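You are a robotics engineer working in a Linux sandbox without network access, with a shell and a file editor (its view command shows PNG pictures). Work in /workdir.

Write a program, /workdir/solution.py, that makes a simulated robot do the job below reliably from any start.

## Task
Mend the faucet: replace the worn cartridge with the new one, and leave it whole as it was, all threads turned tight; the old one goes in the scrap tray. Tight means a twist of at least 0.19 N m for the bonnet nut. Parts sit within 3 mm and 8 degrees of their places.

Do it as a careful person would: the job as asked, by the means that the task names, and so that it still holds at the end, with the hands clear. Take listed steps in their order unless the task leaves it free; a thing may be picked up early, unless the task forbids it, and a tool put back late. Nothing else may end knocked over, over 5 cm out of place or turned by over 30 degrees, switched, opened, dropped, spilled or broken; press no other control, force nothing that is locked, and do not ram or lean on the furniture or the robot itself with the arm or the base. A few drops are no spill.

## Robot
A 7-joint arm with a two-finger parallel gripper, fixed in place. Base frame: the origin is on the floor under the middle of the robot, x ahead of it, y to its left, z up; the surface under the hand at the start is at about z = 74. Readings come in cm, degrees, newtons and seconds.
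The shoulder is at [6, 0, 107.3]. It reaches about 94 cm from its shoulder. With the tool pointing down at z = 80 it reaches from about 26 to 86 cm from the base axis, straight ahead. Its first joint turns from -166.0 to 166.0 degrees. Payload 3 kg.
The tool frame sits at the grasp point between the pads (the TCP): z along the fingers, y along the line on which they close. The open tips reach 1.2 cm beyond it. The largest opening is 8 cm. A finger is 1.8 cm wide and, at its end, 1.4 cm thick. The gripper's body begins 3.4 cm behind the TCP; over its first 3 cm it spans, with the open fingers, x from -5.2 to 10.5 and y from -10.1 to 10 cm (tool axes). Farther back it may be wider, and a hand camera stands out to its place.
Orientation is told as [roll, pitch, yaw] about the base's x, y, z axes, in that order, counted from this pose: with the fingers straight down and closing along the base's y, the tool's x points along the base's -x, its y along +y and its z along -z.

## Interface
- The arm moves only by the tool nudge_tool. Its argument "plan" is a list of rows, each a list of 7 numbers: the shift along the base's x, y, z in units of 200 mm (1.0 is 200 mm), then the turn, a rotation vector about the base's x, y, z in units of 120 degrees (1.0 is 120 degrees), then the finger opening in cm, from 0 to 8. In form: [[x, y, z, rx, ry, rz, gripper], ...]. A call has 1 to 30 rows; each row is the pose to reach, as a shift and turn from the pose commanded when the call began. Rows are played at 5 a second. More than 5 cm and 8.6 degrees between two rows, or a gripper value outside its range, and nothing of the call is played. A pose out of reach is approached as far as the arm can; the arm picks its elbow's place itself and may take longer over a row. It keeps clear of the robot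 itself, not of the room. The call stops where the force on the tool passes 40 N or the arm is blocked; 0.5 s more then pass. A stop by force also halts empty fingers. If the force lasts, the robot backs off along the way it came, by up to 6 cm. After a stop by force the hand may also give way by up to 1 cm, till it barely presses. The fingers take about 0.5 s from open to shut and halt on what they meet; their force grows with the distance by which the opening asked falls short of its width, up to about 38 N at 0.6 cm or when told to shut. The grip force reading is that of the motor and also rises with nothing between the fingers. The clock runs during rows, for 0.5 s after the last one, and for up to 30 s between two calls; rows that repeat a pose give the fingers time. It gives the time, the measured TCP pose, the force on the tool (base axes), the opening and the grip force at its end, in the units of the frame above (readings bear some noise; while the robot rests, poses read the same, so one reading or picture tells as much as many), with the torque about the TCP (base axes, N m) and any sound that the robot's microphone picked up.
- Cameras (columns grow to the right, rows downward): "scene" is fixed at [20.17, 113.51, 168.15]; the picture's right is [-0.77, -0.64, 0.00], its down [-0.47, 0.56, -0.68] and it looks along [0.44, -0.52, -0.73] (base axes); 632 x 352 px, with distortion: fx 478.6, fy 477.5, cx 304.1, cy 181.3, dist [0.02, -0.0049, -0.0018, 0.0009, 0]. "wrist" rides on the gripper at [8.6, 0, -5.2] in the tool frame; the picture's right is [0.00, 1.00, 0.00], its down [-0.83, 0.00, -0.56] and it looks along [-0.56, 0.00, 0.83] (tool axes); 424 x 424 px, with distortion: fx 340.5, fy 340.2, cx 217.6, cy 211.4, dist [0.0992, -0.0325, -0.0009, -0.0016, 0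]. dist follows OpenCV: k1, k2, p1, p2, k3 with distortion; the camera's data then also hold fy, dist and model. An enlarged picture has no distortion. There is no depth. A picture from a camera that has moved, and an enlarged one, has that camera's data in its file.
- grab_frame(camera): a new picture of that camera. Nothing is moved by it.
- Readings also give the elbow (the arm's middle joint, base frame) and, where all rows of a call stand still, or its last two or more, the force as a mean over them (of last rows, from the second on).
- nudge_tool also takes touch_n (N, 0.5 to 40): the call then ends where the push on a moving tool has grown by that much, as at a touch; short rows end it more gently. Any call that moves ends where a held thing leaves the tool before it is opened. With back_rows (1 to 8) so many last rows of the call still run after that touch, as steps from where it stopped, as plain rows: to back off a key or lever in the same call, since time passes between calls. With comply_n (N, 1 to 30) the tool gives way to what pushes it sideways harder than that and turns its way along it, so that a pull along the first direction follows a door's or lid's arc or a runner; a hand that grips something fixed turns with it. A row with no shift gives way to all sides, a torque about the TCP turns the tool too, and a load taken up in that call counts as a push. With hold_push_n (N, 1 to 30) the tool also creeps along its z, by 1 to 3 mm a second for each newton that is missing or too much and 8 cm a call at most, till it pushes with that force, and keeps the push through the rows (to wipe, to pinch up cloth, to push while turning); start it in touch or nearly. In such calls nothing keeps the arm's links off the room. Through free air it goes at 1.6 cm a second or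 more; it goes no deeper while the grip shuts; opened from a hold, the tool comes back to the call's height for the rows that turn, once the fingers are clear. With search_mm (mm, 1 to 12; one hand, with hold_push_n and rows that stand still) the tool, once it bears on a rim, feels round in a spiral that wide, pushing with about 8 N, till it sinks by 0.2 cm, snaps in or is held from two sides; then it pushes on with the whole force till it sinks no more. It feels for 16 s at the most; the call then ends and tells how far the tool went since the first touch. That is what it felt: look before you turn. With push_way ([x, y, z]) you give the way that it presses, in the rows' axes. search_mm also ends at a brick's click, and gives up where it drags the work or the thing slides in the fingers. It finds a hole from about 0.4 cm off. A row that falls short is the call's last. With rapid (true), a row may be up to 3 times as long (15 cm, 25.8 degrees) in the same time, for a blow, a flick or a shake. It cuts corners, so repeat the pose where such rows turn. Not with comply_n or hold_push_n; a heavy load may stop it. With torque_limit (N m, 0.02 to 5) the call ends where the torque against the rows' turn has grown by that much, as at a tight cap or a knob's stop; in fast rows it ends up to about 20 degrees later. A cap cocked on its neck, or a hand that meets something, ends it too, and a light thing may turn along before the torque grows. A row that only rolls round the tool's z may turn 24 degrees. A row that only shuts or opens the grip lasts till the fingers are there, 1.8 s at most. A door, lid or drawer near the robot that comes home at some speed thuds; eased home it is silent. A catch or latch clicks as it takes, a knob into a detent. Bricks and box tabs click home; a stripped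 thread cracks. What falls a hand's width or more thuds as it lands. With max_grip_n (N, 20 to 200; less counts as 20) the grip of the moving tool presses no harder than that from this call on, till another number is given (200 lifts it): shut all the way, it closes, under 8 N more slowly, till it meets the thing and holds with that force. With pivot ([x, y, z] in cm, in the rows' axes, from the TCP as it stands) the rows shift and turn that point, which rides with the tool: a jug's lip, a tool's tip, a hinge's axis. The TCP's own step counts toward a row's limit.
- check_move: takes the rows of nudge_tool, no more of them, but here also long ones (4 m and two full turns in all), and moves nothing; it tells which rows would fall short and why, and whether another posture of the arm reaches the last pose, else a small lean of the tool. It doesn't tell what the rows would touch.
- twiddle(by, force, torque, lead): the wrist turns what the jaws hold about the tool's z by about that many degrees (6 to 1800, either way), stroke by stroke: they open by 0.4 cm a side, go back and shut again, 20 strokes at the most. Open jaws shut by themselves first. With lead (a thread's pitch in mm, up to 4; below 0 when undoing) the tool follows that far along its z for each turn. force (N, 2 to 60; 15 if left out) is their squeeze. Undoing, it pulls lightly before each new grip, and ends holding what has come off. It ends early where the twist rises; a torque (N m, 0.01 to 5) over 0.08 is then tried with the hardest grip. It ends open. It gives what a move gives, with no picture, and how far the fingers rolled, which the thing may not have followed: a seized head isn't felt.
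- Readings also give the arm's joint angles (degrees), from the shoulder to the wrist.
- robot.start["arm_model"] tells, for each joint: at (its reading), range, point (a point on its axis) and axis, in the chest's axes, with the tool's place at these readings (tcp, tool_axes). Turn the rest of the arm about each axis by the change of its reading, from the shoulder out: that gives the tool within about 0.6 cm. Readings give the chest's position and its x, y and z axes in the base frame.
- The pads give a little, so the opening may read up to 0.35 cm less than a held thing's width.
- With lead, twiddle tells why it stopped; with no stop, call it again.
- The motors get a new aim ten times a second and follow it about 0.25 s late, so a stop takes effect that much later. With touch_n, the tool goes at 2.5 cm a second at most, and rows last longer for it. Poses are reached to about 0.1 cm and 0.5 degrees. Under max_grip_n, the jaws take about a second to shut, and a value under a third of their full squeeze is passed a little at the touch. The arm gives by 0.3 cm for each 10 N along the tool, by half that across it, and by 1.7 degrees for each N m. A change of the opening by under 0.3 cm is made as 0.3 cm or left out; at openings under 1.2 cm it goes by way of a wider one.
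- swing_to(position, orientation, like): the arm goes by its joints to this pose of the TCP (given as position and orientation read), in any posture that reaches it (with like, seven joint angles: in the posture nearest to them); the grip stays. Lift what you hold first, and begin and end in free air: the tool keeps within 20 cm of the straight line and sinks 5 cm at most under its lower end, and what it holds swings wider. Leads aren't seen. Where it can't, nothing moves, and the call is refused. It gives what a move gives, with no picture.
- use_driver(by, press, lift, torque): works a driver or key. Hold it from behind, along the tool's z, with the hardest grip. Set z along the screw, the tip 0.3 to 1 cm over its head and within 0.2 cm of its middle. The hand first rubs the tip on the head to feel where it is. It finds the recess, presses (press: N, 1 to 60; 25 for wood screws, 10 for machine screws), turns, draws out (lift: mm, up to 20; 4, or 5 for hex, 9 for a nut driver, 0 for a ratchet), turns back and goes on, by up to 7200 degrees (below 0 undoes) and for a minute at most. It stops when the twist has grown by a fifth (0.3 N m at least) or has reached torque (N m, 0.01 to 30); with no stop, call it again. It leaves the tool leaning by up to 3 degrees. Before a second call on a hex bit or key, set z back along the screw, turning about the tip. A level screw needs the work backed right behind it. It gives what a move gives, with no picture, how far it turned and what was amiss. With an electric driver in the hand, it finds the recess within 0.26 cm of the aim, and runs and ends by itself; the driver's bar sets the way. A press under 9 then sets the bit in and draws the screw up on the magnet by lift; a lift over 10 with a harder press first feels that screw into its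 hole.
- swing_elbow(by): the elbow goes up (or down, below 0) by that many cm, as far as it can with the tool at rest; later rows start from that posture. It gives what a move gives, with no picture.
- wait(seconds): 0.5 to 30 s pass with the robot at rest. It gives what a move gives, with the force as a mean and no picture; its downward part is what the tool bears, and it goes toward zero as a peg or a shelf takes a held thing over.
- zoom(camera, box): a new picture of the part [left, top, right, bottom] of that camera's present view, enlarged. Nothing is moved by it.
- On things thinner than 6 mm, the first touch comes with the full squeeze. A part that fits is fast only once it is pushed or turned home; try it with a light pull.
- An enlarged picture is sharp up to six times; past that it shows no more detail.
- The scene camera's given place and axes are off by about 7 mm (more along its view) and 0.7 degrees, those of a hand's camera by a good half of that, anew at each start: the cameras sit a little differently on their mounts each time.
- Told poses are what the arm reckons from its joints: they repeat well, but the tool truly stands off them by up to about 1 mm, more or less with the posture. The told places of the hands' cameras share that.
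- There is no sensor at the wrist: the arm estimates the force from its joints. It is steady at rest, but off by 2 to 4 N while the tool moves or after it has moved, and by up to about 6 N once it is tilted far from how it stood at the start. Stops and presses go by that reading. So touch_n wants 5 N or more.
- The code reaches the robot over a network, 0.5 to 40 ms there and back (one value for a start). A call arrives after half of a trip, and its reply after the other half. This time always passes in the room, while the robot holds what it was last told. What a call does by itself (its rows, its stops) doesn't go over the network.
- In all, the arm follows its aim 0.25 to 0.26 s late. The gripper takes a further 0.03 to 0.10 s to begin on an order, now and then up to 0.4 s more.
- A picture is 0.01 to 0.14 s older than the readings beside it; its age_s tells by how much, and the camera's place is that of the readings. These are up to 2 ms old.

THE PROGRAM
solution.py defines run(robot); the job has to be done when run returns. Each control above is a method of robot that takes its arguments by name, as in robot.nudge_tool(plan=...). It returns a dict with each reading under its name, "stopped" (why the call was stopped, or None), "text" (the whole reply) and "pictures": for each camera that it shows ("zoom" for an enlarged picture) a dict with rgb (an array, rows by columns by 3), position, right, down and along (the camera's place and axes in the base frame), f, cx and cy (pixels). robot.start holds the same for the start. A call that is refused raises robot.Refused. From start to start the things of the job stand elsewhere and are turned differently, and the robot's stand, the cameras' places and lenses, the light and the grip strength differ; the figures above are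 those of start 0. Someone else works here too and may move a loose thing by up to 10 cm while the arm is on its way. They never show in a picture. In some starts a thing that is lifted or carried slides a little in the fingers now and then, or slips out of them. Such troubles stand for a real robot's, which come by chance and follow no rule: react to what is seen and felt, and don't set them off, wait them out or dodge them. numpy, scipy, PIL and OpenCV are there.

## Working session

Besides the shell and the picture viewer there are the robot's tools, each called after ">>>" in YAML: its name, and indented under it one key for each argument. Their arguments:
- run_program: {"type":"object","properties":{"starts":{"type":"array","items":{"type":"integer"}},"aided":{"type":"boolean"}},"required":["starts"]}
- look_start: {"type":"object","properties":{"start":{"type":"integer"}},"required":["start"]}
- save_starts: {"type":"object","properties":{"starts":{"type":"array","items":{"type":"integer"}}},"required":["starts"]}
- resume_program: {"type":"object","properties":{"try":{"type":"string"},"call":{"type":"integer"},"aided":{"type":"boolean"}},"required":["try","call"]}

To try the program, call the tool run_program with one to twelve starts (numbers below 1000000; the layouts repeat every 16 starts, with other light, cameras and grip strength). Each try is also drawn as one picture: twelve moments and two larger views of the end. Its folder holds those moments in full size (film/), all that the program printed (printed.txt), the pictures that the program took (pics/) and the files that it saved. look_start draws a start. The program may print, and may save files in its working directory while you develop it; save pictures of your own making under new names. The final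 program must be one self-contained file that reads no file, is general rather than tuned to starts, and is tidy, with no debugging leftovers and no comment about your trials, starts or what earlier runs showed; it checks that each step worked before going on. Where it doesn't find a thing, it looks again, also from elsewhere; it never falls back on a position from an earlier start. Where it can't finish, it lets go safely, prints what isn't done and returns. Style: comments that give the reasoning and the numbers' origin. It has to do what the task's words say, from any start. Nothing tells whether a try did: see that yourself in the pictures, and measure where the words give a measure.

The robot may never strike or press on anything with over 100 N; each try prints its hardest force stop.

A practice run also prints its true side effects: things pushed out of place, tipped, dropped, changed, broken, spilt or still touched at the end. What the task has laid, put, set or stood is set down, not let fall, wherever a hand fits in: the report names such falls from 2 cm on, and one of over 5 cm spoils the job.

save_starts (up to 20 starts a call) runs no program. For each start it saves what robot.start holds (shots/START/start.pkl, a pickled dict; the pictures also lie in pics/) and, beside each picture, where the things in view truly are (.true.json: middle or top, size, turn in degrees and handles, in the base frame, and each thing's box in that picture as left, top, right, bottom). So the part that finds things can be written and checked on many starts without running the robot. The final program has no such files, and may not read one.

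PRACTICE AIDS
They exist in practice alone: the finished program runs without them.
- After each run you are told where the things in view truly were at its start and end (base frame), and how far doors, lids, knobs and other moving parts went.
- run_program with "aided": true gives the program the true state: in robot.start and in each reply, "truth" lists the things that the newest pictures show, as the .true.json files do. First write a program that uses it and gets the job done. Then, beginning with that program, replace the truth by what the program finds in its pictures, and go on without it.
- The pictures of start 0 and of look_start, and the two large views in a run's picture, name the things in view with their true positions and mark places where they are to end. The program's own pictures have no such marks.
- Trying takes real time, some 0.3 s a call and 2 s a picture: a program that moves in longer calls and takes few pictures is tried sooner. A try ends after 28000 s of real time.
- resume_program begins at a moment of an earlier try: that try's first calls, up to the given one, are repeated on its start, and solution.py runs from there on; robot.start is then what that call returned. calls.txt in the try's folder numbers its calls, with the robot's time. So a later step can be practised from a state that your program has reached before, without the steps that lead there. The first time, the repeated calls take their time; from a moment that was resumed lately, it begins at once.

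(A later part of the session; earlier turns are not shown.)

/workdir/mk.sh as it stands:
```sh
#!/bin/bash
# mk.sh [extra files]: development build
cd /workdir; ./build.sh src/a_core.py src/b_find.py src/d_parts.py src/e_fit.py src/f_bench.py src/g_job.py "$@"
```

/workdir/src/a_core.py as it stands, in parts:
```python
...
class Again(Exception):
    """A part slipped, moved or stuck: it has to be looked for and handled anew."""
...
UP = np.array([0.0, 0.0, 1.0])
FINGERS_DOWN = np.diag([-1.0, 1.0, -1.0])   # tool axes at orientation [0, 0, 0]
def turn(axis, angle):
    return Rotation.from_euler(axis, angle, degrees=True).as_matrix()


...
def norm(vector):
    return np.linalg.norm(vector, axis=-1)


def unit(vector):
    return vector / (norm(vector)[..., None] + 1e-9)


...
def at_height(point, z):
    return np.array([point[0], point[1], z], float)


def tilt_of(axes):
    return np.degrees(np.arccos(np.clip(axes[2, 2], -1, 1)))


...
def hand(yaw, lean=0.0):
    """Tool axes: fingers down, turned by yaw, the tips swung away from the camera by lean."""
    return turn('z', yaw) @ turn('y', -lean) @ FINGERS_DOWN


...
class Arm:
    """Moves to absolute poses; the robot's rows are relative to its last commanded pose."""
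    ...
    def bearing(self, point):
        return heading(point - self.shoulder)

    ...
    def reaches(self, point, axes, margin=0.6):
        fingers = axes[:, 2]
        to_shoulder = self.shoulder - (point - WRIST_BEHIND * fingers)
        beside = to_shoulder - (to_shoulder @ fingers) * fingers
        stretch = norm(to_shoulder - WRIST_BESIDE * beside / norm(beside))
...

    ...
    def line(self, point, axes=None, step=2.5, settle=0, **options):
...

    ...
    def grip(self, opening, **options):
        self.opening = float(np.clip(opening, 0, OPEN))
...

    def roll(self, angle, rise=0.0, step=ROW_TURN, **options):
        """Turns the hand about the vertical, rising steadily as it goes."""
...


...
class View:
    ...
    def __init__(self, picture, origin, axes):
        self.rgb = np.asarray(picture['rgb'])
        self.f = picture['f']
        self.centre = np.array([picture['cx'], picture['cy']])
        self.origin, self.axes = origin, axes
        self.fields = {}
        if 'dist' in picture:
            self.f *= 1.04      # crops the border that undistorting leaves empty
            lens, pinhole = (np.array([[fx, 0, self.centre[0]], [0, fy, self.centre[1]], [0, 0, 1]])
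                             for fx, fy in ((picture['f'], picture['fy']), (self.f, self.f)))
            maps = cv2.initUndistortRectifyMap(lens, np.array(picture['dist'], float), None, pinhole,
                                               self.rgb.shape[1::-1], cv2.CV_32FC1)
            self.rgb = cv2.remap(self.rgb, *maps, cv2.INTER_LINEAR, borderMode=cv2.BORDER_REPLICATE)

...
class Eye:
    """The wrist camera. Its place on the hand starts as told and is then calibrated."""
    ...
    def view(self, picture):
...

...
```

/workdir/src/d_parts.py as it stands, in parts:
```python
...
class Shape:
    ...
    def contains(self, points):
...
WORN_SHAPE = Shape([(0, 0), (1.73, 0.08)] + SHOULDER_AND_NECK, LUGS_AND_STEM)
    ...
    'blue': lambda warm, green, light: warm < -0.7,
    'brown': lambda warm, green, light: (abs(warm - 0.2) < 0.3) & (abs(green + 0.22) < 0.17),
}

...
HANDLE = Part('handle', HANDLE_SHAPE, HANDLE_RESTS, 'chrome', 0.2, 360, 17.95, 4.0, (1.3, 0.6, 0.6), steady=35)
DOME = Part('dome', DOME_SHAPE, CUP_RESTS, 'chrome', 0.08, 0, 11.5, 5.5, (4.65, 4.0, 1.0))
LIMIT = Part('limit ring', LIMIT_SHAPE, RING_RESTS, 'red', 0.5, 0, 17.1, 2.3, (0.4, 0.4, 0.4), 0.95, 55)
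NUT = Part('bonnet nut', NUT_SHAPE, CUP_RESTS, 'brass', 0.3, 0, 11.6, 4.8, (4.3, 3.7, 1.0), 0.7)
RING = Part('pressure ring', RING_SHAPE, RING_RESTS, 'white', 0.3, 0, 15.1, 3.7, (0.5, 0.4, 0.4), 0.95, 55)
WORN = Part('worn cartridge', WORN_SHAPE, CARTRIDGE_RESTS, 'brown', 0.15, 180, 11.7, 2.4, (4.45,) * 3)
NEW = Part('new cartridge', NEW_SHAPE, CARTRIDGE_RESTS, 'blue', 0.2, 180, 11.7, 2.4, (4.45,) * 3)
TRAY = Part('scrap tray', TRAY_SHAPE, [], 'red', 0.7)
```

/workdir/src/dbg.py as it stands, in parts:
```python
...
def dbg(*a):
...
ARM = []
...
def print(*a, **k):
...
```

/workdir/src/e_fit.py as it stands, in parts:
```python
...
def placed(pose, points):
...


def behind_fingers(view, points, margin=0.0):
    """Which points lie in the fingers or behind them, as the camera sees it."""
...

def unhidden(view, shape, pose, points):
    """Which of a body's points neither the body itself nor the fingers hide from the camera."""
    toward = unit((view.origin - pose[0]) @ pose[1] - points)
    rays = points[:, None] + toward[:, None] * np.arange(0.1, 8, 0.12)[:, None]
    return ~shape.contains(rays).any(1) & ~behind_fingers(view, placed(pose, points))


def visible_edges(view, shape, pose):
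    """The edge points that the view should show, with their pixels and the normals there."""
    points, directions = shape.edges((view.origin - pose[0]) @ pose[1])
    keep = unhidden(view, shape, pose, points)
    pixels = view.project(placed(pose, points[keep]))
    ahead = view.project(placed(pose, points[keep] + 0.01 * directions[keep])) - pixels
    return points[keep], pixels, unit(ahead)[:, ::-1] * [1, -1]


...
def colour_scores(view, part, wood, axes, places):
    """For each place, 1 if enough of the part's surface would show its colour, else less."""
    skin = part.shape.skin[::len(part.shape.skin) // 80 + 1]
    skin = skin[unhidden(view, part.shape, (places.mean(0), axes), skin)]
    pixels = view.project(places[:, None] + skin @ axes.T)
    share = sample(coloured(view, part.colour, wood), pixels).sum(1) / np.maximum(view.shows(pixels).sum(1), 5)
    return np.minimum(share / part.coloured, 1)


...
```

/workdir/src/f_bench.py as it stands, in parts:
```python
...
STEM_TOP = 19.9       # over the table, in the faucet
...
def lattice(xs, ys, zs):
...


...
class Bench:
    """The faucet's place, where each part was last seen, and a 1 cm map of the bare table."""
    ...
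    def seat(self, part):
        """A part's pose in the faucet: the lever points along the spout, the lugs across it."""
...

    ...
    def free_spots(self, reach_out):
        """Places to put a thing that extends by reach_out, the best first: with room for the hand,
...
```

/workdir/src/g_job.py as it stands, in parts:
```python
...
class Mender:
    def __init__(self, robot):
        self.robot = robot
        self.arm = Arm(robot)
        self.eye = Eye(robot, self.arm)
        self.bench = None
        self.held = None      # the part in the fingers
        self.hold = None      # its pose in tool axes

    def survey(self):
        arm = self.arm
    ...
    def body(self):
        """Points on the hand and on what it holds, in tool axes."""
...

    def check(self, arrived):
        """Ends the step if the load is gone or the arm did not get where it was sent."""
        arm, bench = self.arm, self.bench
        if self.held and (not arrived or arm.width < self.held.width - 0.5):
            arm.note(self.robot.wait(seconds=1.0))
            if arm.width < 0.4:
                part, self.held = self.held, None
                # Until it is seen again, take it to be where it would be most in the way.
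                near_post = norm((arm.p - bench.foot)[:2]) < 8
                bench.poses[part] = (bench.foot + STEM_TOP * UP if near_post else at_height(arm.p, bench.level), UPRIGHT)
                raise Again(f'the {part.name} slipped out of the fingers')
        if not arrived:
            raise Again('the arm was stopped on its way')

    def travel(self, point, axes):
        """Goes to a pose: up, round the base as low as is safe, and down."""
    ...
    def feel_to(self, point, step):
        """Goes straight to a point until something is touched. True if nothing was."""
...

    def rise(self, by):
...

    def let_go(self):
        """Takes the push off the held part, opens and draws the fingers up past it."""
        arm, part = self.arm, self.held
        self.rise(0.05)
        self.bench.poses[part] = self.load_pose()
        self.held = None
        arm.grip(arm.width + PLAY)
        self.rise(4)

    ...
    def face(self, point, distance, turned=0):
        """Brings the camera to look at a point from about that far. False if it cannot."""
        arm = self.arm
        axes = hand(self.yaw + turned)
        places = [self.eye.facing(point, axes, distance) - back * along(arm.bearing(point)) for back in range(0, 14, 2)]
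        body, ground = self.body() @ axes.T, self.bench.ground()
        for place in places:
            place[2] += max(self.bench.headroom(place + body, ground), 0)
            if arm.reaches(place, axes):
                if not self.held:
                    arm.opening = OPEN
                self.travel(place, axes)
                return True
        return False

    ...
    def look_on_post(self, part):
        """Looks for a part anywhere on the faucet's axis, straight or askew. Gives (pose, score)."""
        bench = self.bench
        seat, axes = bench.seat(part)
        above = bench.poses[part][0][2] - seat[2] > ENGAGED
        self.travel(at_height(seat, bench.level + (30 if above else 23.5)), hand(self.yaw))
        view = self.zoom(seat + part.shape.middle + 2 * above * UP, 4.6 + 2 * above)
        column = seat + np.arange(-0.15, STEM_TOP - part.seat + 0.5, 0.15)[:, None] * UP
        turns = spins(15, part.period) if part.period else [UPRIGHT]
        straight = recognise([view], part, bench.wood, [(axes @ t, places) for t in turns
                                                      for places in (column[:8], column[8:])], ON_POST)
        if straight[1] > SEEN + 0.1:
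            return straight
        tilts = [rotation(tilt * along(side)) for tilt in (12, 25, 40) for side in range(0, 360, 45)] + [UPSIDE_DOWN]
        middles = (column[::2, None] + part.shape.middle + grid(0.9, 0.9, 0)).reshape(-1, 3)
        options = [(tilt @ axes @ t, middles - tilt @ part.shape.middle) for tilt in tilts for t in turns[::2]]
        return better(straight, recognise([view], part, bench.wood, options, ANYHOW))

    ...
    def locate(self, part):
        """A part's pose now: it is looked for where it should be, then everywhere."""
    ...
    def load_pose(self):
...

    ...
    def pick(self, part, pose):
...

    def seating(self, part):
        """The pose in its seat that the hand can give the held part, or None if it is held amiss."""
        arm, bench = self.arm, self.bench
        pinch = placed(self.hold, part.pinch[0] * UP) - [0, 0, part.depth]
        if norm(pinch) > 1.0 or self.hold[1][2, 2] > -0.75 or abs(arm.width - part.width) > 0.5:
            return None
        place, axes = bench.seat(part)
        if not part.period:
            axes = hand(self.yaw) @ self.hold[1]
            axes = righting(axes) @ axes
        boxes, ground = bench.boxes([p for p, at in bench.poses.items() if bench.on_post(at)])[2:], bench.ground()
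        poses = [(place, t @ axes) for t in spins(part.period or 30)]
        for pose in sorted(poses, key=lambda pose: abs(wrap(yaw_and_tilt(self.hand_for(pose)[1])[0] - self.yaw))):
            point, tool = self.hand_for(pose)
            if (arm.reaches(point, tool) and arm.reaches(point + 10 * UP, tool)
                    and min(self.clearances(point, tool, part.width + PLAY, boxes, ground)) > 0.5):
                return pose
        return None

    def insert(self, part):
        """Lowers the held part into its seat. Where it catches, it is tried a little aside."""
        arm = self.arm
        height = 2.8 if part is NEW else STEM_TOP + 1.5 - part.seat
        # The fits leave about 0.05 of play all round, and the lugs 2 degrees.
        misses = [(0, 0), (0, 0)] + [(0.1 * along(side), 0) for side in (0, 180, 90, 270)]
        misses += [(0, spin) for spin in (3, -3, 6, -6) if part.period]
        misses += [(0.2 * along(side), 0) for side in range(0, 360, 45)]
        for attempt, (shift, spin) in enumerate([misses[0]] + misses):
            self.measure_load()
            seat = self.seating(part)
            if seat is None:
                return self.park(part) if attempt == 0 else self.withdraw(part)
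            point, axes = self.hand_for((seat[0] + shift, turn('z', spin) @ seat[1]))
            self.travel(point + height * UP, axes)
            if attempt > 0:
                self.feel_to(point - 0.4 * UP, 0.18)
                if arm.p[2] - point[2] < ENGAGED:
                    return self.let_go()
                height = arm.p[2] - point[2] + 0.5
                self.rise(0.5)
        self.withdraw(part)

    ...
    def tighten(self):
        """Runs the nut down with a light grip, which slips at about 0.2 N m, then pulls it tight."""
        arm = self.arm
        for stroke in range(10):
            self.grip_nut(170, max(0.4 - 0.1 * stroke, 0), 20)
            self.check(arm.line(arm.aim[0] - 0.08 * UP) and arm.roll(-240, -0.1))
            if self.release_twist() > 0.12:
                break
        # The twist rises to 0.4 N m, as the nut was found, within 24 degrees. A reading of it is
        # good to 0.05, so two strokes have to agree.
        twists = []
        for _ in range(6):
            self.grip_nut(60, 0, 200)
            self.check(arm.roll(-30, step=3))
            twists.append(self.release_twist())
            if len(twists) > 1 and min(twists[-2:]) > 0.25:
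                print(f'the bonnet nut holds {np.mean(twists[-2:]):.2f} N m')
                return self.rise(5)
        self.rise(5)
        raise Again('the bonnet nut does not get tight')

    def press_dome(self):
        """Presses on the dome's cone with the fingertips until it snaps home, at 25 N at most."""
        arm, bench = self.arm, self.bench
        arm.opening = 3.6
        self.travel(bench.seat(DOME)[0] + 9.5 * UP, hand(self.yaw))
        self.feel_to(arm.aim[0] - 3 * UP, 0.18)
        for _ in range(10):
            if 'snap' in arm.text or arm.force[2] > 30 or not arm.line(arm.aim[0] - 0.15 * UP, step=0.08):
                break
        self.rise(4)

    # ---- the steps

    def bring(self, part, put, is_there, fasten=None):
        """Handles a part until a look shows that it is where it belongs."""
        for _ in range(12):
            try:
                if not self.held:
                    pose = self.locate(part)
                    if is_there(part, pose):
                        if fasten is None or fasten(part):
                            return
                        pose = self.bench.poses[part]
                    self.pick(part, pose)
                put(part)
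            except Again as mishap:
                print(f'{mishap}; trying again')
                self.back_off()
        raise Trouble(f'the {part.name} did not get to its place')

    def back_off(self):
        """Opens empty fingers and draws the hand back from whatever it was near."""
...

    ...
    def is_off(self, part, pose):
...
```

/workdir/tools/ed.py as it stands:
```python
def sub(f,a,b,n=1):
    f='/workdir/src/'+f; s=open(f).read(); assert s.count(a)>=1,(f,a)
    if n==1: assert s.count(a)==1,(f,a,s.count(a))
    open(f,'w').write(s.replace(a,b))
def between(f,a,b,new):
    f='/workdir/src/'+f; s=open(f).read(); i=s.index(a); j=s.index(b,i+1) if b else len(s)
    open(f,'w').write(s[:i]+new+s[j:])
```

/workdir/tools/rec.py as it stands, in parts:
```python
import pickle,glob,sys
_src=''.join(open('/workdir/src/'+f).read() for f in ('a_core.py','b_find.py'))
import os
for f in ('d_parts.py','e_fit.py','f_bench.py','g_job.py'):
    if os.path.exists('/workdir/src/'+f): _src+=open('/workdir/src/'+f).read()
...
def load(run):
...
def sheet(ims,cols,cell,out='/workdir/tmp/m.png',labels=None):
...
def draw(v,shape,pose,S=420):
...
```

```bash
cd /workdir && python3 - <<'E'
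exec(open('/workdir/tools/ed.py').read())
between('g_job.py','    def press_dome','    # ---- the steps','''    def press_dome(self):
        """Presses on the dome's flat rim, 1.25 to 1.6 from the axis, with the fingertips until
        it snaps home. That takes up to 25 N, and each step adds 3."""
        arm, bench = self.arm, self.bench
        arm.opening = 2.7
        self.travel(bench.seat(DOME)[0] + 9.5 * UP, hand(self.yaw))
        self.feel_to(arm.aim[0] - 3 * UP, 0.15)
        for _ in range(16):
            if 'snap' in arm.text or arm.force[2] > 31 or not arm.line(arm.aim[0] - 0.2 * UP, step=0.1):
                break
        pressed = 'snap' in arm.text or arm.force[2] > 28
        self.rise(4)
        if not pressed:
            raise Again('the dome was not pressed home')

''')
sub('g_job.py',"            self.check(arm.roll(-30, step=3))\n","            arm.roll(-40, step=2, torque_limit=0.38)\n")
sub('d_parts.py',"""    'brown': lambda warm, green, light: (abs(warm - 0.2) < 0.3) & (abs(green + 0.22) < 0.17),
""","""    # The new cartridge has the worn one's shape and brown stem, so blue counts against brown.
    'brown': lambda warm, green, light: 1 * ((abs(warm - 0.2) < 0.3) & (abs(green + 0.22) < 0.17)) - (warm < -0.7),
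""")
sub('e_fit.py',"return np.minimum(share / part.coloured, 1)","return np.clip(share / part.coloured, 0, 1)")
between('e_fit.py','def unhidden','def visible_edges','''def unhidden(view, shape, pose, points):
    """Which of a body's points are hidden neither by itself, the fingers nor a known other body."""
    toward = unit((view.origin - pose[0]) @ pose[1] - points)
    rays = points[:, None] + toward[:, None] * np.arange(0.1, 8, 0.12)[:, None]
    blocked = shape.contains(rays)
    for other, (place, axes) in view.others:
        blocked |= other.contains((placed(pose, rays) - place) @ axes)
    return ~blocked.any(1) & ~behind_fingers(view, placed(pose, points))


''')
sub('a_core.py',"        self.fields = {}\n","        self.fields = {}      # maps worked out from the picture\n        self.others = []      # (shape, pose) of bodies that may hide the one looked for\n")
sub('g_job.py',"""        column = seat + np.arange(-0.15""","""        view.others = [(WORN_SHAPE, bench.seat(WORN))] * (part not in (WORN, NEW))
        column = seat + np.arange(-0.15""")
sub('g_job.py',"""            if (arm.reaches(point, tool) and arm.reaches(point + 10 * UP, tool)
""","""            if (arm.reaches(point, tool) and arm.reaches(point + self.lead_in(part) * UP, tool)
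""")
sub('g_job.py',"""    def seating(self, part):
""","""    def lead_in(self, part):
        """From how high over its seat a part is lowered: clear of the stem, or of the faucet's rim."""
        return 2.8 if part is NEW else STEM_TOP + 1.5 - part.seat

    def seating(self, part):
""")
sub('g_job.py',"        height = 2.8 if part is NEW else STEM_TOP + 1.5 - part.seat\n","        height = self.lead_in(part)\n")
# a part that fell is taken up again
sub('g_job.py',"""        self.hold = None      # its pose in tool axes
""","""        self.hold = None      # its pose in tool axes
        self.fallen = set()   # parts that slipped out and have not been set down since
""")
sub('g_job.py',"""                part, self.held = self.held, None
""","""                part, self.held = self.held, None
                self.fallen.add(part)
""")
sub('g_job.py',"""        self.bench.poses[part] = self.load_pose()
        self.held = None
""","""        self.bench.poses[part] = self.load_pose()
        self.held = None
        self.fallen.discard(part)
""")
sub('g_job.py',"""                    if is_there(part, pose):
                        if fasten""","""                    # What has merely fallen into its place is taken up again and set down properly.
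                    if is_there(part, pose) and not (part in self.fallen and put != self.park):
                        if fasten""")
E
grep -n "def search" -A 26 src/g_job.py
```

```text
171:    def search(self, part, near):
172-        """Looks all over the table for a part, beginning near a point, and from several sides."""
173-        bench = self.bench
174-        lookouts = bench.lookouts(near)
175-        tour = ([(near, 0), (near, 75)] + [(point, 0) for point in lookouts[:6]] + [(near, -75), (near, 150)]
176-                + [(point, 0) for point in lookouts[6:]] + [(point, 75) for point in lookouts])
177-        for point, turned in tour:
178-            if not self.face(point, 28, turned):
179-                continue
180-            view = self.eye.look()
181-            bench.see(view)
182-            hints = [self.look_at(part, place, [self.close_up(part, place)])
183-                     for place in self.likely_places(view, part)[:4]]
184-            for hint, score in sorted(hints, key=lambda entry: -entry[1])[:2]:
185-                # What only looks like the part from one side does not from another.
186-                bulk = placed(hint, part.shape.bulk)
187-                views = [self.close_up(part, bulk) for by in (-30, 30)
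188-                         if score > SEEN - 0.1 and self.face(bulk, 17 + part.shape.size, turned + by)]
189-                if len(views) == 1 and self.face(bulk, 17 + part.shape.size, turned):
190-                    views.append(self.close_up(part, bulk))
191-                if views:
192-                    pose, score = self.look_at(part, bulk, views)
193-                    if score > SEEN:
194-                        return pose
195-        raise Trouble(f'the {part.name} was not found')
196-
197-    def locate(self, part):  File "<stdin>", line 43
    """From how high over its seat a part is lowered: clear of the stem, or of the faucet's rim."""
                                                                                         ^
SyntaxError: unterminated string literal (detected at line 43)
```

```bash
cd /workdir && cat > tmp/e1.py <<'E'
exec(open('/workdir/tools/ed.py').read())
between('g_job.py','    def press_dome','    # ---- the steps','''    def press_dome(self):
        """Presses on the dome's flat rim, 1.25 to 1.6 from the axis, with the fingertips until
        it snaps home. That takes up to 25 N, and each step adds 3."""
        arm, bench = self.arm, self.bench
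        arm.opening = 2.7
        self.travel(bench.seat(DOME)[0] + 9.5 * UP, hand(self.yaw))
        self.feel_to(arm.aim[0] - 3 * UP, 0.15)
        for _ in range(16):
            if 'snap' in arm.text or arm.force[2] > 31 or not arm.line(arm.aim[0] - 0.2 * UP, step=0.1):
                break
        pressed = 'snap' in arm.text or arm.force[2] > 28
        self.rise(4)
        if not pressed:
            raise Again('the dome was not pressed home')

''')
sub('g_job.py',"            self.check(arm.roll(-30, step=3))\n","            arm.roll(-40, step=2, torque_limit=0.38)\n")
sub('d_parts.py','''    'brown': lambda warm, green, light: (abs(warm - 0.2) < 0.3) & (abs(green + 0.22) < 0.17),
''','''    # The new cartridge has the worn one's shape and brown stem, so blue counts against brown.
    'brown': lambda warm, green, light: 1 * ((abs(warm - 0.2) < 0.3) & (abs(green + 0.22) < 0.17)) - (warm < -0.7),
''')
sub('e_fit.py',"return np.minimum(share / part.coloured, 1)","return np.clip(share / part.coloured, 0, 1)")
between('e_fit.py','def unhidden','def visible_edges','''def unhidden(view, shape, pose, points):
    """Which of a body's points are hidden neither by itself, the fingers nor a known other body."""
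    toward = unit((view.origin - pose[0]) @ pose[1] - points)
    rays = points[:, None] + toward[:, None] * np.arange(0.1, 8, 0.12)[:, None]
    blocked = shape.contains(rays)
    for other, (place, axes) in view.others:
        blocked |= other.contains((placed(pose, rays) - place) @ axes)
    return ~blocked.any(1) & ~behind_fingers(view, placed(pose, points))


''')
sub('a_core.py',"        self.fields = {}\n","        self.fields = {}      # maps worked out from the picture\n        self.others = []      # (shape, pose) of bodies that may hide the one looked for\n")
sub('g_job.py','''        column = seat + np.arange(-0.15''','''        view.others = [(WORN_SHAPE, bench.seat(WORN))] * (part not in (WORN, NEW))
        column = seat + np.arange(-0.15''')
sub('g_job.py','''arm.reaches(point + 10 * UP, tool)
''','''arm.reaches(point + self.lead_in(part) * UP, tool)
''')
sub('g_job.py','''    def seating(self, part):
''','''    def lead_in(self, part):
        """From how high over its seat a part is lowered: clear of the stem, or of the faucet's rim."""
        return 2.8 if part is NEW else STEM_TOP + 1.5 - part.seat

    def seating(self, part):
''')
sub('g_job.py',"        height = 2.8 if part is NEW else STEM_TOP + 1.5 - part.seat\n","        height = self.lead_in(part)\n")
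sub('g_job.py','''        self.hold = None      # its pose in tool axes
''','''        self.hold = None      # its pose in tool axes
        self.fallen = set()   # parts that slipped out and have not been set down since
''')
sub('g_job.py','''                part, self.held = self.held, None
''','''                part, self.held = self.held, None
                self.fallen.add(part)
''')
sub('g_job.py','''        self.bench.poses[part] = self.load_pose()
        self.held = None
''','''        self.bench.poses[part] = self.load_pose()
        self.held = None
        self.fallen.discard(part)
''')
sub('g_job.py','''                    if is_there(part, pose):
                        if fasten''','''                    # What has merely fallen into its place is taken up again and set down properly.
                    if is_there(part, pose) and not (part in self.fallen and put != self.park):
                        if fasten''')
sub('g_job.py',"        axes = hand(self.yaw + turned)\n","        axes = hand(arm.bearing(point) + turned)\n")
E
python3 tmp/e1.py && cat > src/dbg_state.py <<'E'

# ---- dev: state at each step, resume from it
import base64, zlib
PT = {p.name: p for p in (HANDLE, DOME, LIMIT, NUT, RING, WORN, NEW, TRAY)}
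def _save(m, k):
    b = dict(vars(m.bench)); b['poses'] = {p.name: x for p, x in b['poses'].items()}; del b['cells'], b['radius']
    lens = dict(m.eye.lens); lens['rgb'] = np.zeros_like(lens['rgb'])
    s = dict(k=k, n=m.robot.n, bench=b, yaw=m.yaw, arm={a: v for a, v in vars(m.arm).items() if a != 'robot'}, eye=dict(lens=lens, told=m.eye.told, offset=m.eye.offset, axes=m.eye.axes), fallen=[p.name for p in m.fallen])
    open('state_%d.txt' % k, 'w').write(base64.b64encode(zlib.compress(pickle.dumps(s))).decode()); dbg('   # STEP', k, 'call', m.robot.n)
_steps = Mender.steps
STEPS = range(99)
def steps(self):
    def one(k, f):
        if self.bench: _save(self, k)
        NOTES['step'] = k; f()
    for k, (name, f) in enumerate(_steps(self)):
        if k in STEPS: yield name, partial(one, k, f)
Mender.steps = steps
def resume_from(text, last=99):
    global STEPS
    s = pickle.loads(zlib.decompress(base64.b64decode(text))); STEPS = range(s['k'], last + 1)
    def init(m, robot):
        m.robot = robot; robot.n = s['n']; robot.last = robot.start
        m.arm = Arm.__new__(Arm); vars(m.arm).update(s['arm'], robot=robot); ARM.append(m.arm)
        m.eye = Eye.__new__(Eye); vars(m.eye).update(s['eye'], robot=robot, arm=m.arm)
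        b = m.bench = Bench.__new__(Bench); vars(b).update(s['bench']); b.poses = {PT[n]: x for n, x in b.poses.items()}
        st = np.arange(-100.0, 101.0); b.cells = at_height(m.arm.shoulder, b.level) + lattice(st, st, [0]).reshape(201, 201, 3); b.radius = norm((b.cells - m.arm.shoulder)[..., :2])
        m.yaw = s['yaw']; m.held = m.hold = None; m.fallen = {PT[n] for n in s['fallen']}
        NOTES.update(bare=b.bare, shoulder=m.arm.shoulder, F=b.foot, psi=m.yaw, wood=b.wood)
    Mender.__init__ = init
E
cat > res.sh <<'E'
#!/bin/bash
# res.sh RUN STEP LAST [extra files]: build a program that resumes a run at a step
cd /workdir; r=$1; k=$2; l=$3; shift 3
echo "resume_from('$(cat runs/$r/state_$k.txt)', $l)" > tmp/resume.py; grep "# STEP $k " runs/$r/log.txt
./mk.sh src/dbg.py src/dbg_state.py "$@" tmp/resume.py
E
chmod +x res.sh
```

```text
(no output)
```

```bash
cd /workdir && cat > src/t_tumble.py <<'E'

# ---- dev: let every part tumble on the table, then have it stood up again
def _tumble(self, part):
    arm, b = self.arm, self.bench
    spots = b.free_spots(0 * UP); spot = spots[RNG.integers(8)]
    yaw = arm.bearing(spot) + RNG.uniform(-30, 30); lean = RNG.uniform(-70, -45)
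    axes = hand(yaw, lean)
    if part is HANDLE: axes = turn('z', yaw) @ turn('x', RNG.choice([-1, 1]) * RNG.uniform(35, 50)) @ FINGERS_DOWN
    self.travel(spot + RNG.uniform(11, 13) * UP, hand(yaw))
    self.check(arm.line(arm.aim[0], axes, settle=2))
    arm.grip(8); arm.grip(0)
    arm.line(arm.aim[0], hand(yaw))
    self.check(False)
def _upright(part, pose):
    return tilt_of(pose[1]) < 10 or part in (RING, LIMIT) and tilt_of(pose[1]) > 170
def _trial(self, part):
    try:
        try:
            self.pick(part, self.locate(part)); _tumble(self, part)
        except Again as e:
            dbg('   # TUMBLED', part.name, e); self.back_off()
        self.bring(part, self.park, lambda p, pose: self.is_off(p, pose) and _upright(p, pose))
        dbg('   # PRINT stood', part.name)
    except Trouble as e:
        print('TROUBLE', e)
        if self.held: self.arm.grip(8); self.held = None
TUMBLE = (HANDLE, DOME, LIMIT, NUT, RING, WORN, NEW)
def _tsteps(self):
    global RNG
    RNG = np.random.default_rng(int(abs(self.robot.start['pictures']['wrist']['f']) * 1000) if 'pictures' in self.robot.start else 1)
    yield 'survey', self.survey
    for part in TUMBLE:
        yield 'tumble ' + part.name, partial(_trial, self, part)
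_steps = _tsteps
E
./mk.sh src/dbg.py src/dbg_state.py src/t_tumble.py
```

```text
built 1701 lines
```

>>> run_program:
  starts: [48,49,51,55,58,62]
  aided: true

```text
start 48: the program ran to its end; ended at 1388 s after 869 calls; force stops 0; side effects: none; picture: runs/030_start48/film.png
truly, at the start (base frame, cm): new cartridge middle [73.1, 33.8, 78.1], turned 94.0 degrees; faucet handle middle [61.4, 50.0, 93.2], turned -90.0 degrees; trim dome middle [65.0, 50.0, 88.7], turned -90.0 degrees; scrap tray top [53.7, 34.6, 74.4], turned 100.0 degrees
truly, at the end (base frame, cm): 
the hand met something over the handle; trying again
the handle is no longer where it was; trying again
the hand met something over the handle; trying again
the hand met something over the handle; trying again
the hand met something over the handle; trying again
the hand met something over the handle; trying again
the hand met something over the handle; trying again
the hand met something over the handle; trying again
the hand met something over the handle; trying again
the handle is no longer where it was; trying again
the hand met something over the handle; trying again
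the handle is no longer where it was; trying again
TROUBLE the handle did not get to its place
TROUBLE the dome was not found
TROUBLE the worn cartridge did not get to its place
the faucet is mended

start 49: the program ran to its end; ended at 941 s after 562 calls; force stops 0; side effects: none; picture: runs/030_start49/film.png
truly, at the start (base frame, cm): new cartridge middle [29.7, 50.8, 78.1], turned 50.0 degrees; faucet handle middle [20.0, 66.4, 93.2], turned 0.0 degrees; trim dome middle [20.0, 70.0, 88.7], turned 0.0 degrees; scrap tray top [35.9, 64.0, 74.4], turned -2.0 degrees
truly, at the end (base frame, cm): 
the dome is no longer where it was; trying again
the dome is no longer where it was; trying again
the dome is no longer where it was; trying again
the dome is no longer where it was; trying again
the dome is no longer where it was; trying again
the dome is no longer where it was; trying again
the dome is no longer where it was; trying again
the dome is no longer where it was; trying again
the dome is no longer where it was; trying again
the dome is no longer where it was; trying again
the dome is no longer where it was; trying again
TROUBLE the dome did not get to its place
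the bonnet nut slipped out of the fingers; trying again
TROUBLE the hand cannot get at the new cartridge
the faucet is mended

start 51: the program ran to its end; ended at 976 s after 568 calls; force stops 0; side effects: none; picture: runs/030_start51/film.png
truly, at the start (base frame, cm): new cartridge middle [62.4, 30.1, 78.1], turned -74.0 degrees; faucet handle middle [54.0, 46.9, 93.2], turned -45.0 degrees; trim dome middle [56.6, 49.5, 88.7], turned -45.0 degrees; scrap tray top [80.6, 26.9, 74.4], turned -45.0 degrees
truly, at the end (base frame, cm): new cartridge middle [64.2, 18.0, 78.1], turned -75.0 degrees; pressure ring middle [26.7, 22.6, 74.4], turned -19.0 degrees; limit ring middle [32.8, 19.8, 74.4], turned -33.0 degrees; faucet handle middle [38.7, 59.8, 75.3], turned -141.0 degrees; bonnet nut middle [51.8, 31.4, 76.4], turned 2.0 degrees; trim dome middle [34.1, 48.1, 77.2], turned 55.0 degrees; worn cartridge middle [32.0, 32.0, 78.1], turned -45.0 degrees; scrap tray top [80.6, 26.9, 74.4], turned -45.0 degrees
the hand met something over the handle; trying again
the faucet is mended

start 55: the program ran to its end; ended at 1133 s after 722 calls; force stops 0; side effects: faucet dome on the floor; picture: runs/030_start55/film.png
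truly, at the start (base frame, cm): new cartridge middle [54.3, 23.0, 78.1], turned -60.0 degrees; faucet handle middle [61.4, 40.0, 93.2], turned -90.0 degrees; trim dome middle [65.0, 40.0, 88.7], turned -90.0 degrees; scrap tray top [66.0, 7.0, 74.4], turned -90.0 degrees
truly, at the end (base frame, cm): new cartridge middle [54.1, 24.2, 78.1], turned 129.0 degrees; pressure ring middle [38.1, 40.0, 74.4], turned 7.0 degrees; limit ring middle [35.9, 29.8, 74.4], turned -28.0 degrees; faucet handle middle [45.9, 58.3, 75.3], turned -159.0 degrees; bonnet nut middle [70.1, 23.8, 76.4], turned 85.0 degrees; worn cartridge middle [36.0, 52.1, 78.1], turned -90.0 degrees; scrap tray top [66.0, 7.0, 74.4], turned -90.0 degrees
TROUBLE the dome was not found
the bonnet nut slipped out of the fingers; trying again
the bonnet nut slipped out of the fingers; trying again
the bonnet nut met something on its way down; trying again
the fingers missed the new cartridge; trying again
the fingers missed the new cartridge; trying again
the fingers missed the new cartridge; trying again
the faucet is mended

start 58: the program ran to its end; ended at 1110 s after 686 calls; force stops 0; side effects: none; picture: runs/030_start58/film.png
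truly, at the start (base frame, cm): new cartridge middle [82.6, 31.4, 78.1], turned -119.0 degrees; faucet handle middle [66.4, 45.0, 93.2], turned -90.0 degrees; trim dome middle [70.0, 45.0, 88.7], turned -90.0 degrees; scrap tray top [71.0, 12.0, 74.4], turned -90.0 degrees
truly, at the end (base frame, cm): 
the handle slipped out of the fingers; trying again
the handle is no longer where it was; trying again
the handle is no longer where it was; trying again
the handle is no longer where it was; trying again
the handle is no longer where it was; trying again
the handle is no longer where it was; trying again
the handle is no longer where it was; trying again
the handle is no longer where it was; trying again
the handle is no longer where it was; trying again
the handle is no longer where it was; trying again
the handle is no longer where it was; trying again
the handle is no longer where it was; trying again
TROUBLE the handle did not get to its place
the worn cartridge slipped out of the fingers; trying again
the worn cartridge is no longer where it was; trying again
the worn cartridge is no longer where it was; trying again
the worn cartridge is no longer where it was; trying again
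the worn cartridge is no longer where it was; trying again
the worn cartridge is no longer where it was; trying again
the worn cartridge is no longer where it was; trying again
TROUBLE the worn cartridge did not get to its place
the faucet is mended

start 62: the program ran to its end; ended at 1425 s after 900 calls; force stops 0; side effects: none; picture: runs/030_start62/film.png
truly, at the start (base frame, cm): new cartridge middle [25.6, 68.9, 78.1], turned 52.0 degrees; faucet handle middle [10.0, 66.4, 93.2], turned 0.0 degrees; trim dome middle [10.0, 70.0, 88.7], turned 0.0 degrees; scrap tray top [37.5, 67.7, 74.4], turned 77.0 degrees; scrap tray middle [37.5, 67.7, 75.5], turned 77.0 degrees
truly, at the end (base frame, cm): new cartridge middle [-10.3, 55.6, 75.8], turned -20.0 degrees; pressure ring middle [4.1, 35.2, 74.4], turned -8.0 degrees; limit ring middle [26.4, 38.0, 74.4], turned -8.0 degrees; faucet handle middle [-2.6, 55.7, 75.3], turned 104.0 degrees; bonnet nut middle [26.5, 52.6, 76.4], turned -8.0 degrees; trim dome middle [-6.0, 66.0, 77.2], turned 0.0 degrees; worn cartridge middle [13.9, 37.7, 75.8], turned 0.0 degrees; scrap tray top [37.5, 67.7, 74.4], turned 77.0 degrees
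TROUBLE the hand cannot get at the handle
the bonnet nut met something on its way down; trying again
the bonnet nut met something on its way down; trying again
the bonnet nut met something on its way down; trying again
the worn cartridge is no longer where it was; trying again
the worn cartridge is no longer where it was; trying again
the worn cartridge is no longer where it was; trying again
the worn cartridge is no longer where it was; trying again
the worn cartridge is no longer where it was; trying again
the worn cartridge is no longer where it was; trying again
the worn cartridge is no longer where it was; trying again
the worn cartridge is no longer where it was; trying again
TROUBLE the worn cartridge did not get to its place
TROUBLE the hand cannot get at the new cartridge
the faucet is mended
```

```bash
cd /workdir && cat > tools/tr.py <<'E'
import sys,glob,re
NAME={'handle':'faucet handle','dome':'trim dome'}
for d in [p for pat in sys.argv[1:] for p in sorted(glob.glob('/workdir/runs/'+pat))]:
    L=open(d+'/log.txt').read().split('\n'); T={}; out=None; n=0; last=''; print(d[-11:])
    def flush():
        global out
        if out:
            o=[]
            for x in out:
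                if o and o[-1][0]==x: o[-1][1]+=1
                else: o.append([x,1])
            s=' '.join(x+('*%d'%c if c>1 else '') for x,c in o); print('  ',s[:330])
        out=None
    for l in L:
        m=re.match(r'(\d+) ',l)
        if m: n=m[1]
        m=re.match(r'\s+T (.*) \[(.*)\] yaw (\S+) tilt (\S+)',l)
        if m: T[m[1]]=m[4]
        m=re.match(r'   # TUMBLED (.*?) the',l)
        if m: flush(); part=m[1]; out=['%s@%s t%s:'%(part,n,T.get(NAME.get(part,part)))]
        if out is None: continue
        m=re.match(r'   # (look_at|look_again) \D+ (\S+) at .* tilt (\S+) yaw \S+(?: err \[(.*)\] tilt (\S+))?',l)
        if m:
            e=max(abs(float(x)) for x in m[4].split()) if m[4] else -1
            last='[%s t%.0f/%s e%.1f]'%(m[2],float(m[3]),m[5],e)
        m=re.match(r'   # choose_grasp .* tilt \[\s*(\S+)\s+(\S+)',l)
        if m: out.append('%s G%.0f@%s'%(last,-float(m[2]),n))
        m=re.match(r'   # choose_placing .* tilt (\d+) hand yaw \S+ tilt \[\s*(\S+)\s+(\S+)',l)
        if m: out.append('P%s/%.0f'%(m[1],round(-float(m[3])/5)*5))
        if l.startswith('   # PRINT'):
            t=l[11:]; out.append('OK' if 'stood' in t else 'gone'+last if 'no longer' in t else 'met' if 'met some' in t else 'slip' if 'slipped' in t else 'miss' if 'missed' in t else last+t[:40])
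            if 'stood' in t or 'TROUBLE' in t: flush()
    flush()
E
python3 tools/tr.py '030*'
```

```text
030_start48
   handle@70 t90: [0.52 t89/90 e0.2] G-45@82 met [0.63 t89/90 e0.5] G-45@91 gone[0.44 t90/90 e0.5] [0.61 t89/90 e0.4] G-45@97 met [0.65 t89/90 e0.2] G-45@106 met [0.65 t89/90 e0.2] G-45@115 met [0.66 t90/90 e0.3] G-45@124 met [0.66 t89/90 e0.2] G-45@133 met [0.64 t90/90 e0.2] G-45@142 met [0.65 t90/90 e0.2] G-45@151 met [0.64 t90/9
   dome@196 t131: [0.06 t90/131 e54.1]TROUBLE the dome was not found
   limit ring@442 t38: P0/0*2 OK
   bonnet nut@510 t48: P0/0*2 OK
   pressure ring@536 t64: OK
   worn cartridge@570 t0: [0.48 t88/0 e31.5] G-0@584 P93/-5*2 [0.60 t90/0 e33.0] G-0@613 P91/0*2 [0.59 t91/0 e34.2] G-0@632 P95/-5*2 [0.61 t88/0 e34.1] G-0@651 P95/-5*2 [0.61 t88/0 e34.0] G-0@670 P92/-5*2 [0.60 t91/0 e34.0] G-0@689 P95/-5*2 [0.63 t88/0 e34.0] G-0@708 P92/-5*2 [0.58 t92/0 e34.0] G-0@727 P95/-5*2 [0.61 t88/0 e34.0] G
   new cartridge@836 t0: [0.74 t91/90 e0.1] G25@847 P0/-65*2 OK
030_start49
   handle@72 t180: [0.60 t178/180 e0.1] G25@86 P105/-50*2 [0.55 t91/90 e0.1] G20@117 P25/-45 P26/-45 OK
   dome@160 t180: [0.63 t180/180 e0.1] G45@197 P95/-40*2 [0.70 t91/90 e0.2] G30@216 gone[0.00 t90/90 e0.0] [0.72 t90/90 e0.2] G30@226 gone[0.00 t90/90 e0.0] [0.71 t90/90 e0.2] G30@236 gone[0.00 t90/90 e0.0] [0.71 t90/90 e0.2] G30@246 gone[0.00 t90/90 e0.0] [0.72 t90/90 e0.2] G30@256 gone[0.00 t90/90 e0.0] [0.72 t91/90 e0.2] G30@266
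   limit ring@338 t180: OK
   bonnet nut@407 t66: [0.72 t179/66 e9.0] G35@418 P94/-50 P95/-50 [0.82 t90/90 e0.1] G30@438 slip [0.75 t90/90 e0.0] G30@458 P0/-60*2 OK
   pressure ring@492 t64: OK
   worn cartridge@521 t0: P0/0*2 OK
   new cartridge@549 t0: [0.70 t91/90 e0.0]TROUBLE the hand cannot get at the new c
030_start51
   handle@70 t180: [0.57 t178/180 e0.0] G-25@84 met [0.62 t177/180 e0.2] G-0@93 P179/0*2 [0.68 t177/180 e0.3] G25@112 P105/-50*2 [0.50 t104/90 e0.8] G10@132 P35/-45*2 [0.49 t90/90 e0.2] G10@161 P35/-45*2 [0.51 t91/90 e0.1] G10@190 P35/-45*2 [0.51 t90/90 e0.2] G10@219 P35/-45*2 [0.51 t90/90 e0.2] G10@248 P35/-45 P95/15 [0.56 t92/90 
   dome@309 t90: [0.55 t90/90 e0.1] G30@322 P0/-60*2 OK
   limit ring@357 t0: OK
   bonnet nut@426 t180: [0.75 t179/180 e0.2] G35@437 P95/-50*2 [0.85 t90/90 e0.1] G30@457 P0/-60*2 OK
   pressure ring@492 t180: OK
   worn cartridge@527 t42: P0/0*2 OK
   new cartridge@553 t35: P0/0*2 OK
030_start55
   handle@69 t180: [0.58 t178/180 e0.1] G25@83 P93/-45 P92/-45 [0.55 t91/90 e0.2] G25@110 P25/-40*2 OK
   dome@151 t90: [0.15 t90/90 e115.9]TROUBLE the dome was not found
   limit ring@370 t0: OK
   bonnet nut@438 t180: [0.73 t179/180 e0.1] G35@449 slip [0.72 t179/180 e1.2] G35@469 P95/-50 P96/-50 [0.81 t90/90 e0.1] G25@488 P0/-65*2 slip [0.71 t90/90 e0.1] G-25@514 P94/-20*2 [0.80 t90/90 e0.1] G5@534 P14/-70*2 met P14/-70*2 OK
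   pressure ring@574 t164: [0.90 t16/164 e0.1] G-0@588 P5/-20*2 OK
   worn cartridge@615 t0: P0/0*2 OK
   new cartridge@650 t90: [0.58 t91/90 e0.1] G25@661 miss [0.65 t91/90 e0.1] G25@674 miss [0.64 t91/90 e0.1] G25@687 miss [0.57 t90/90 e0.1] G25@700 P0/-65*2 OK
030_start58
   handle@70 t90: [0.50 t91/90 e0.2] G20@84 P24/-45 slip [0.54 t91/90 e0.1] G-25@114 gone[0.38 t91/90 e0.2] [0.48 t87/90 e0.2] G-25@121 gone[0.43 t91/90 e0.3] [0.48 t87/90 e0.2] G-25@129 gone[0.40 t90/90 e0.2] [0.48 t87/90 e0.2] G-25@137 gone[0.43 t91/90 e0.3] [0.47 t87/90 e0.2] G-25@145 gone[0.42 t90/90 e0.2] [0.49 t87/90 e0.2] G-
   dome@213 t180: [0.59 t180/180 e0.1] G45@243 P95/-40*2 [0.64 t90/90 e0.3] G5@262 P17/-70*2 OK
   limit ring@305 t0: OK
   bonnet nut@371 t43: P0/0*2 OK
   pressure ring@397 t64: OK
   worn cartridge@425 t0: [0.55 t90/0 e27.0] G-0@439 P91/0 P95/-5 [0.53 t88/0 e24.4] G-0@458 slip [0.54 t91/0 e24.0] G-0@491 gone[0.44 t88/0 e24.1] [0.53 t88/0 e24.0] G-0@502 gone[0.43 t88/0 e24.1] [0.52 t88/0 e24.0] G-0@512 gone[0.44 t88/0 e24.0] [0.59 t90/0 e24.0] G-0@522 gone[0.43 t87/0 e23.8] [0.61 t91/0 e24.0] G-0@532 P92/-5*2
   new cartridge@646 t0: [0.69 t91/90 e0.1] G-0@657 P20/-70*2 OK
030_start62
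   handle@68 t180: [0.55 t178/180 e0.0]TROUBLE the hand cannot get at the handl
   dome@93 t33: P0/0*2 OK
   limit ring@119 t0: OK
   bonnet nut@192 t180: [0.66 t179/180 e0.1] G35@205 P94/-50 P95/-50 [0.74 t92/90 e0.1] G20@224 P5/-65 P4/-65 met P4/-65*2 met P4/-65*2 met P4/-65*2 OK
   pressure ring@279 t180: OK
   worn cartridge@314 t90: [0.52 t91/90 e0.1] G-10@334 P93/-15 P91/-10 [0.47 t91/90 e0.1] G-0@412 gone[0.40 t88/90 e0.1] [0.48 t91/90 e0.1] G-0@477 gone[0.41 t88/90 e0.1] [0.59 t90/90 e0.0] G-0@557 gone[0.42 t89/90 e0.1] [0.61 t90/90 e0.1] G-0@646 gone[0.30 t89/90 e0.1] [0.47 t91/90 e0.1] G-0@716 gone[0.41 t88/90 e0.1] [0.55 t91/90
   new cartridge@887 t90: [0.71 t91/90 e0.1]TROUBLE the hand cannot get at the new c
```

```bash
cd /workdir && cat > tools/show.py <<'E'
exec(open('/workdir/tools/rec.py').read())
ims=[];lab=[];cell=int(sys.argv[1]);cols=int(sys.argv[2])
for a in sys.argv[3:]:
    run,ns=a.split(':'); V,N=load(run)
    for n in ns.split(','):
        v=[v for v in V if v.n>=int(n)][0]
        ims.append(draw(v,PT[v.info[0]].shape,v.info[1],cell) if v.info and v.info[0]!='scrap tray' else cv2.resize(v.rgb,(cell,cell))); lab.append('%s %d %s %s'%(run[-2:],v.n,v.tag[:22],'%.2f'%v.info[2] if v.info else ''))
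sheet(ims,cols,cell,labels=lab)
E
python3 tools/show.py 330 4 030_start49:216,217,221,547 030_start48:83,85,583 030_start58:115 030_start62:91,898,413 030_start55:666; python3 tools/lg.py 030_start49 '^216 ' 0 14;  python3 tools/lg.py 030_start48 '^82 ' 0 11
```

```text
216 zoom<zoom<look_again<locate<_trial
# look_again dome 0.70 at [-4.34 69.02 76.63] tilt 90.6 yaw -59.5 err [ 0.06  0.12 -0.17] tilt 90
# choose_grasp dome [-5.28 68.47 77.14] yaw 30 tilt [ -0. -30.   0.]
217 travel<pick<_trial<one  t 359.9 p [-8.78 66.51 84.15] o [0.0 -30.0 30.6] F [2.2 -0.5 -0.8] Tz 0.16 w 7.68 0.0
218 zoom<zoom<look_again<still_there<pick
# look_again dome 0.68 at [-4.4  68.95 76.82] tilt 89.8 yaw -59.0 err [0.   0.05 0.02] tilt 90
219 feel_to<pick<_trial<one {touch_n: 7.0} t 362.4 p [-7.18 67.33 80.98] o [-0.1 -30.0 30.6] F [0.7 0.1 1.7] Tz 0.13 w 7.68 0.1
220 zoom<zoom<look_again<still_there<pick
# look_again dome 0.66 at [-4.41 68.92 76.81] tilt 90.0 yaw -58.8 err [-0.01  0.02  0.01] tilt 90
221 feel_to<pick<_trial<one {touch_n: 7.0} t 365.2 p [-5.33 68.32 77.3] o [-0.1 -30.0 30.6] F [-0.1 -0.5 0.9] Tz 0.26 w 7.68 0.1
222 zoom<zoom<look_again<still_there<pick
# look_again dome 0.00 at [-4.39 68.89 76.81] tilt 90.1 yaw -59.4 err [ 0.01 -0.01  0.01] tilt 90
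# PRINT the dome is no longer where it was; trying again
223 back_off<_trial<one  t 366.4 p [-5.33 68.32 77.3] o [0.0 -30.0 30.6] F [-0.2 -0.6 0.9] Tz 0.26 w 8.0 0.1
82 zoom<zoom<close_up<search<locate<_trial
# look_at handle 0.52 at [39.03 44.98 75.4 ] tilt 88.7 yaw -145.2 err [ 0.03 -0.12 -0.2 ] tilt 90
# choose_grasp handle [42.15 46.75 76.27] yaw 125 tilt [ 0. 45.  0.]
83 travel<pick<_trial<one  t 130.8 p [39.04 51.26 81.79] o [-0.1 45.0 124.9] F [0.6 -0.9 0.7] Tz -0.27 w 6.16 0.0
84 zoom<zoom<look_again<still_there<pick
# look_again handle 0.62 at [39.04 45.01 75.43] tilt 89.4 yaw -145.1 err [ 0.04 -0.09 -0.17] tilt 90
85 feel_to<pick<_trial<one {touch_n: 7.0} t 133.5 p [40.55 49.14 79.1] o [-0.1 45.0 124.9] F [0.9 -0.6 1.6] Tz -0.23 w 6.16 0.2
86 zoom<zoom<look_again<still_there<pick
# look_again handle 0.68 at [39.05 44.94 76.12] tilt 89.6 yaw -144.3 err [ 0.05 -0.16  0.52] tilt 90
87 feel_to<pick<_trial<one {touch_n: 7.0} t 135.6 p [41.26 48.07 77.98] o [0.0 45.0 124.9] F [1.0 -0.7 2.3] Tz -0.2 w 6.16 0.4 STOP stopped in row 7: the force on the tool changed by as much
T faucet handle [39.1 44.9 75.6] yaw -144.0 tilt 90
```

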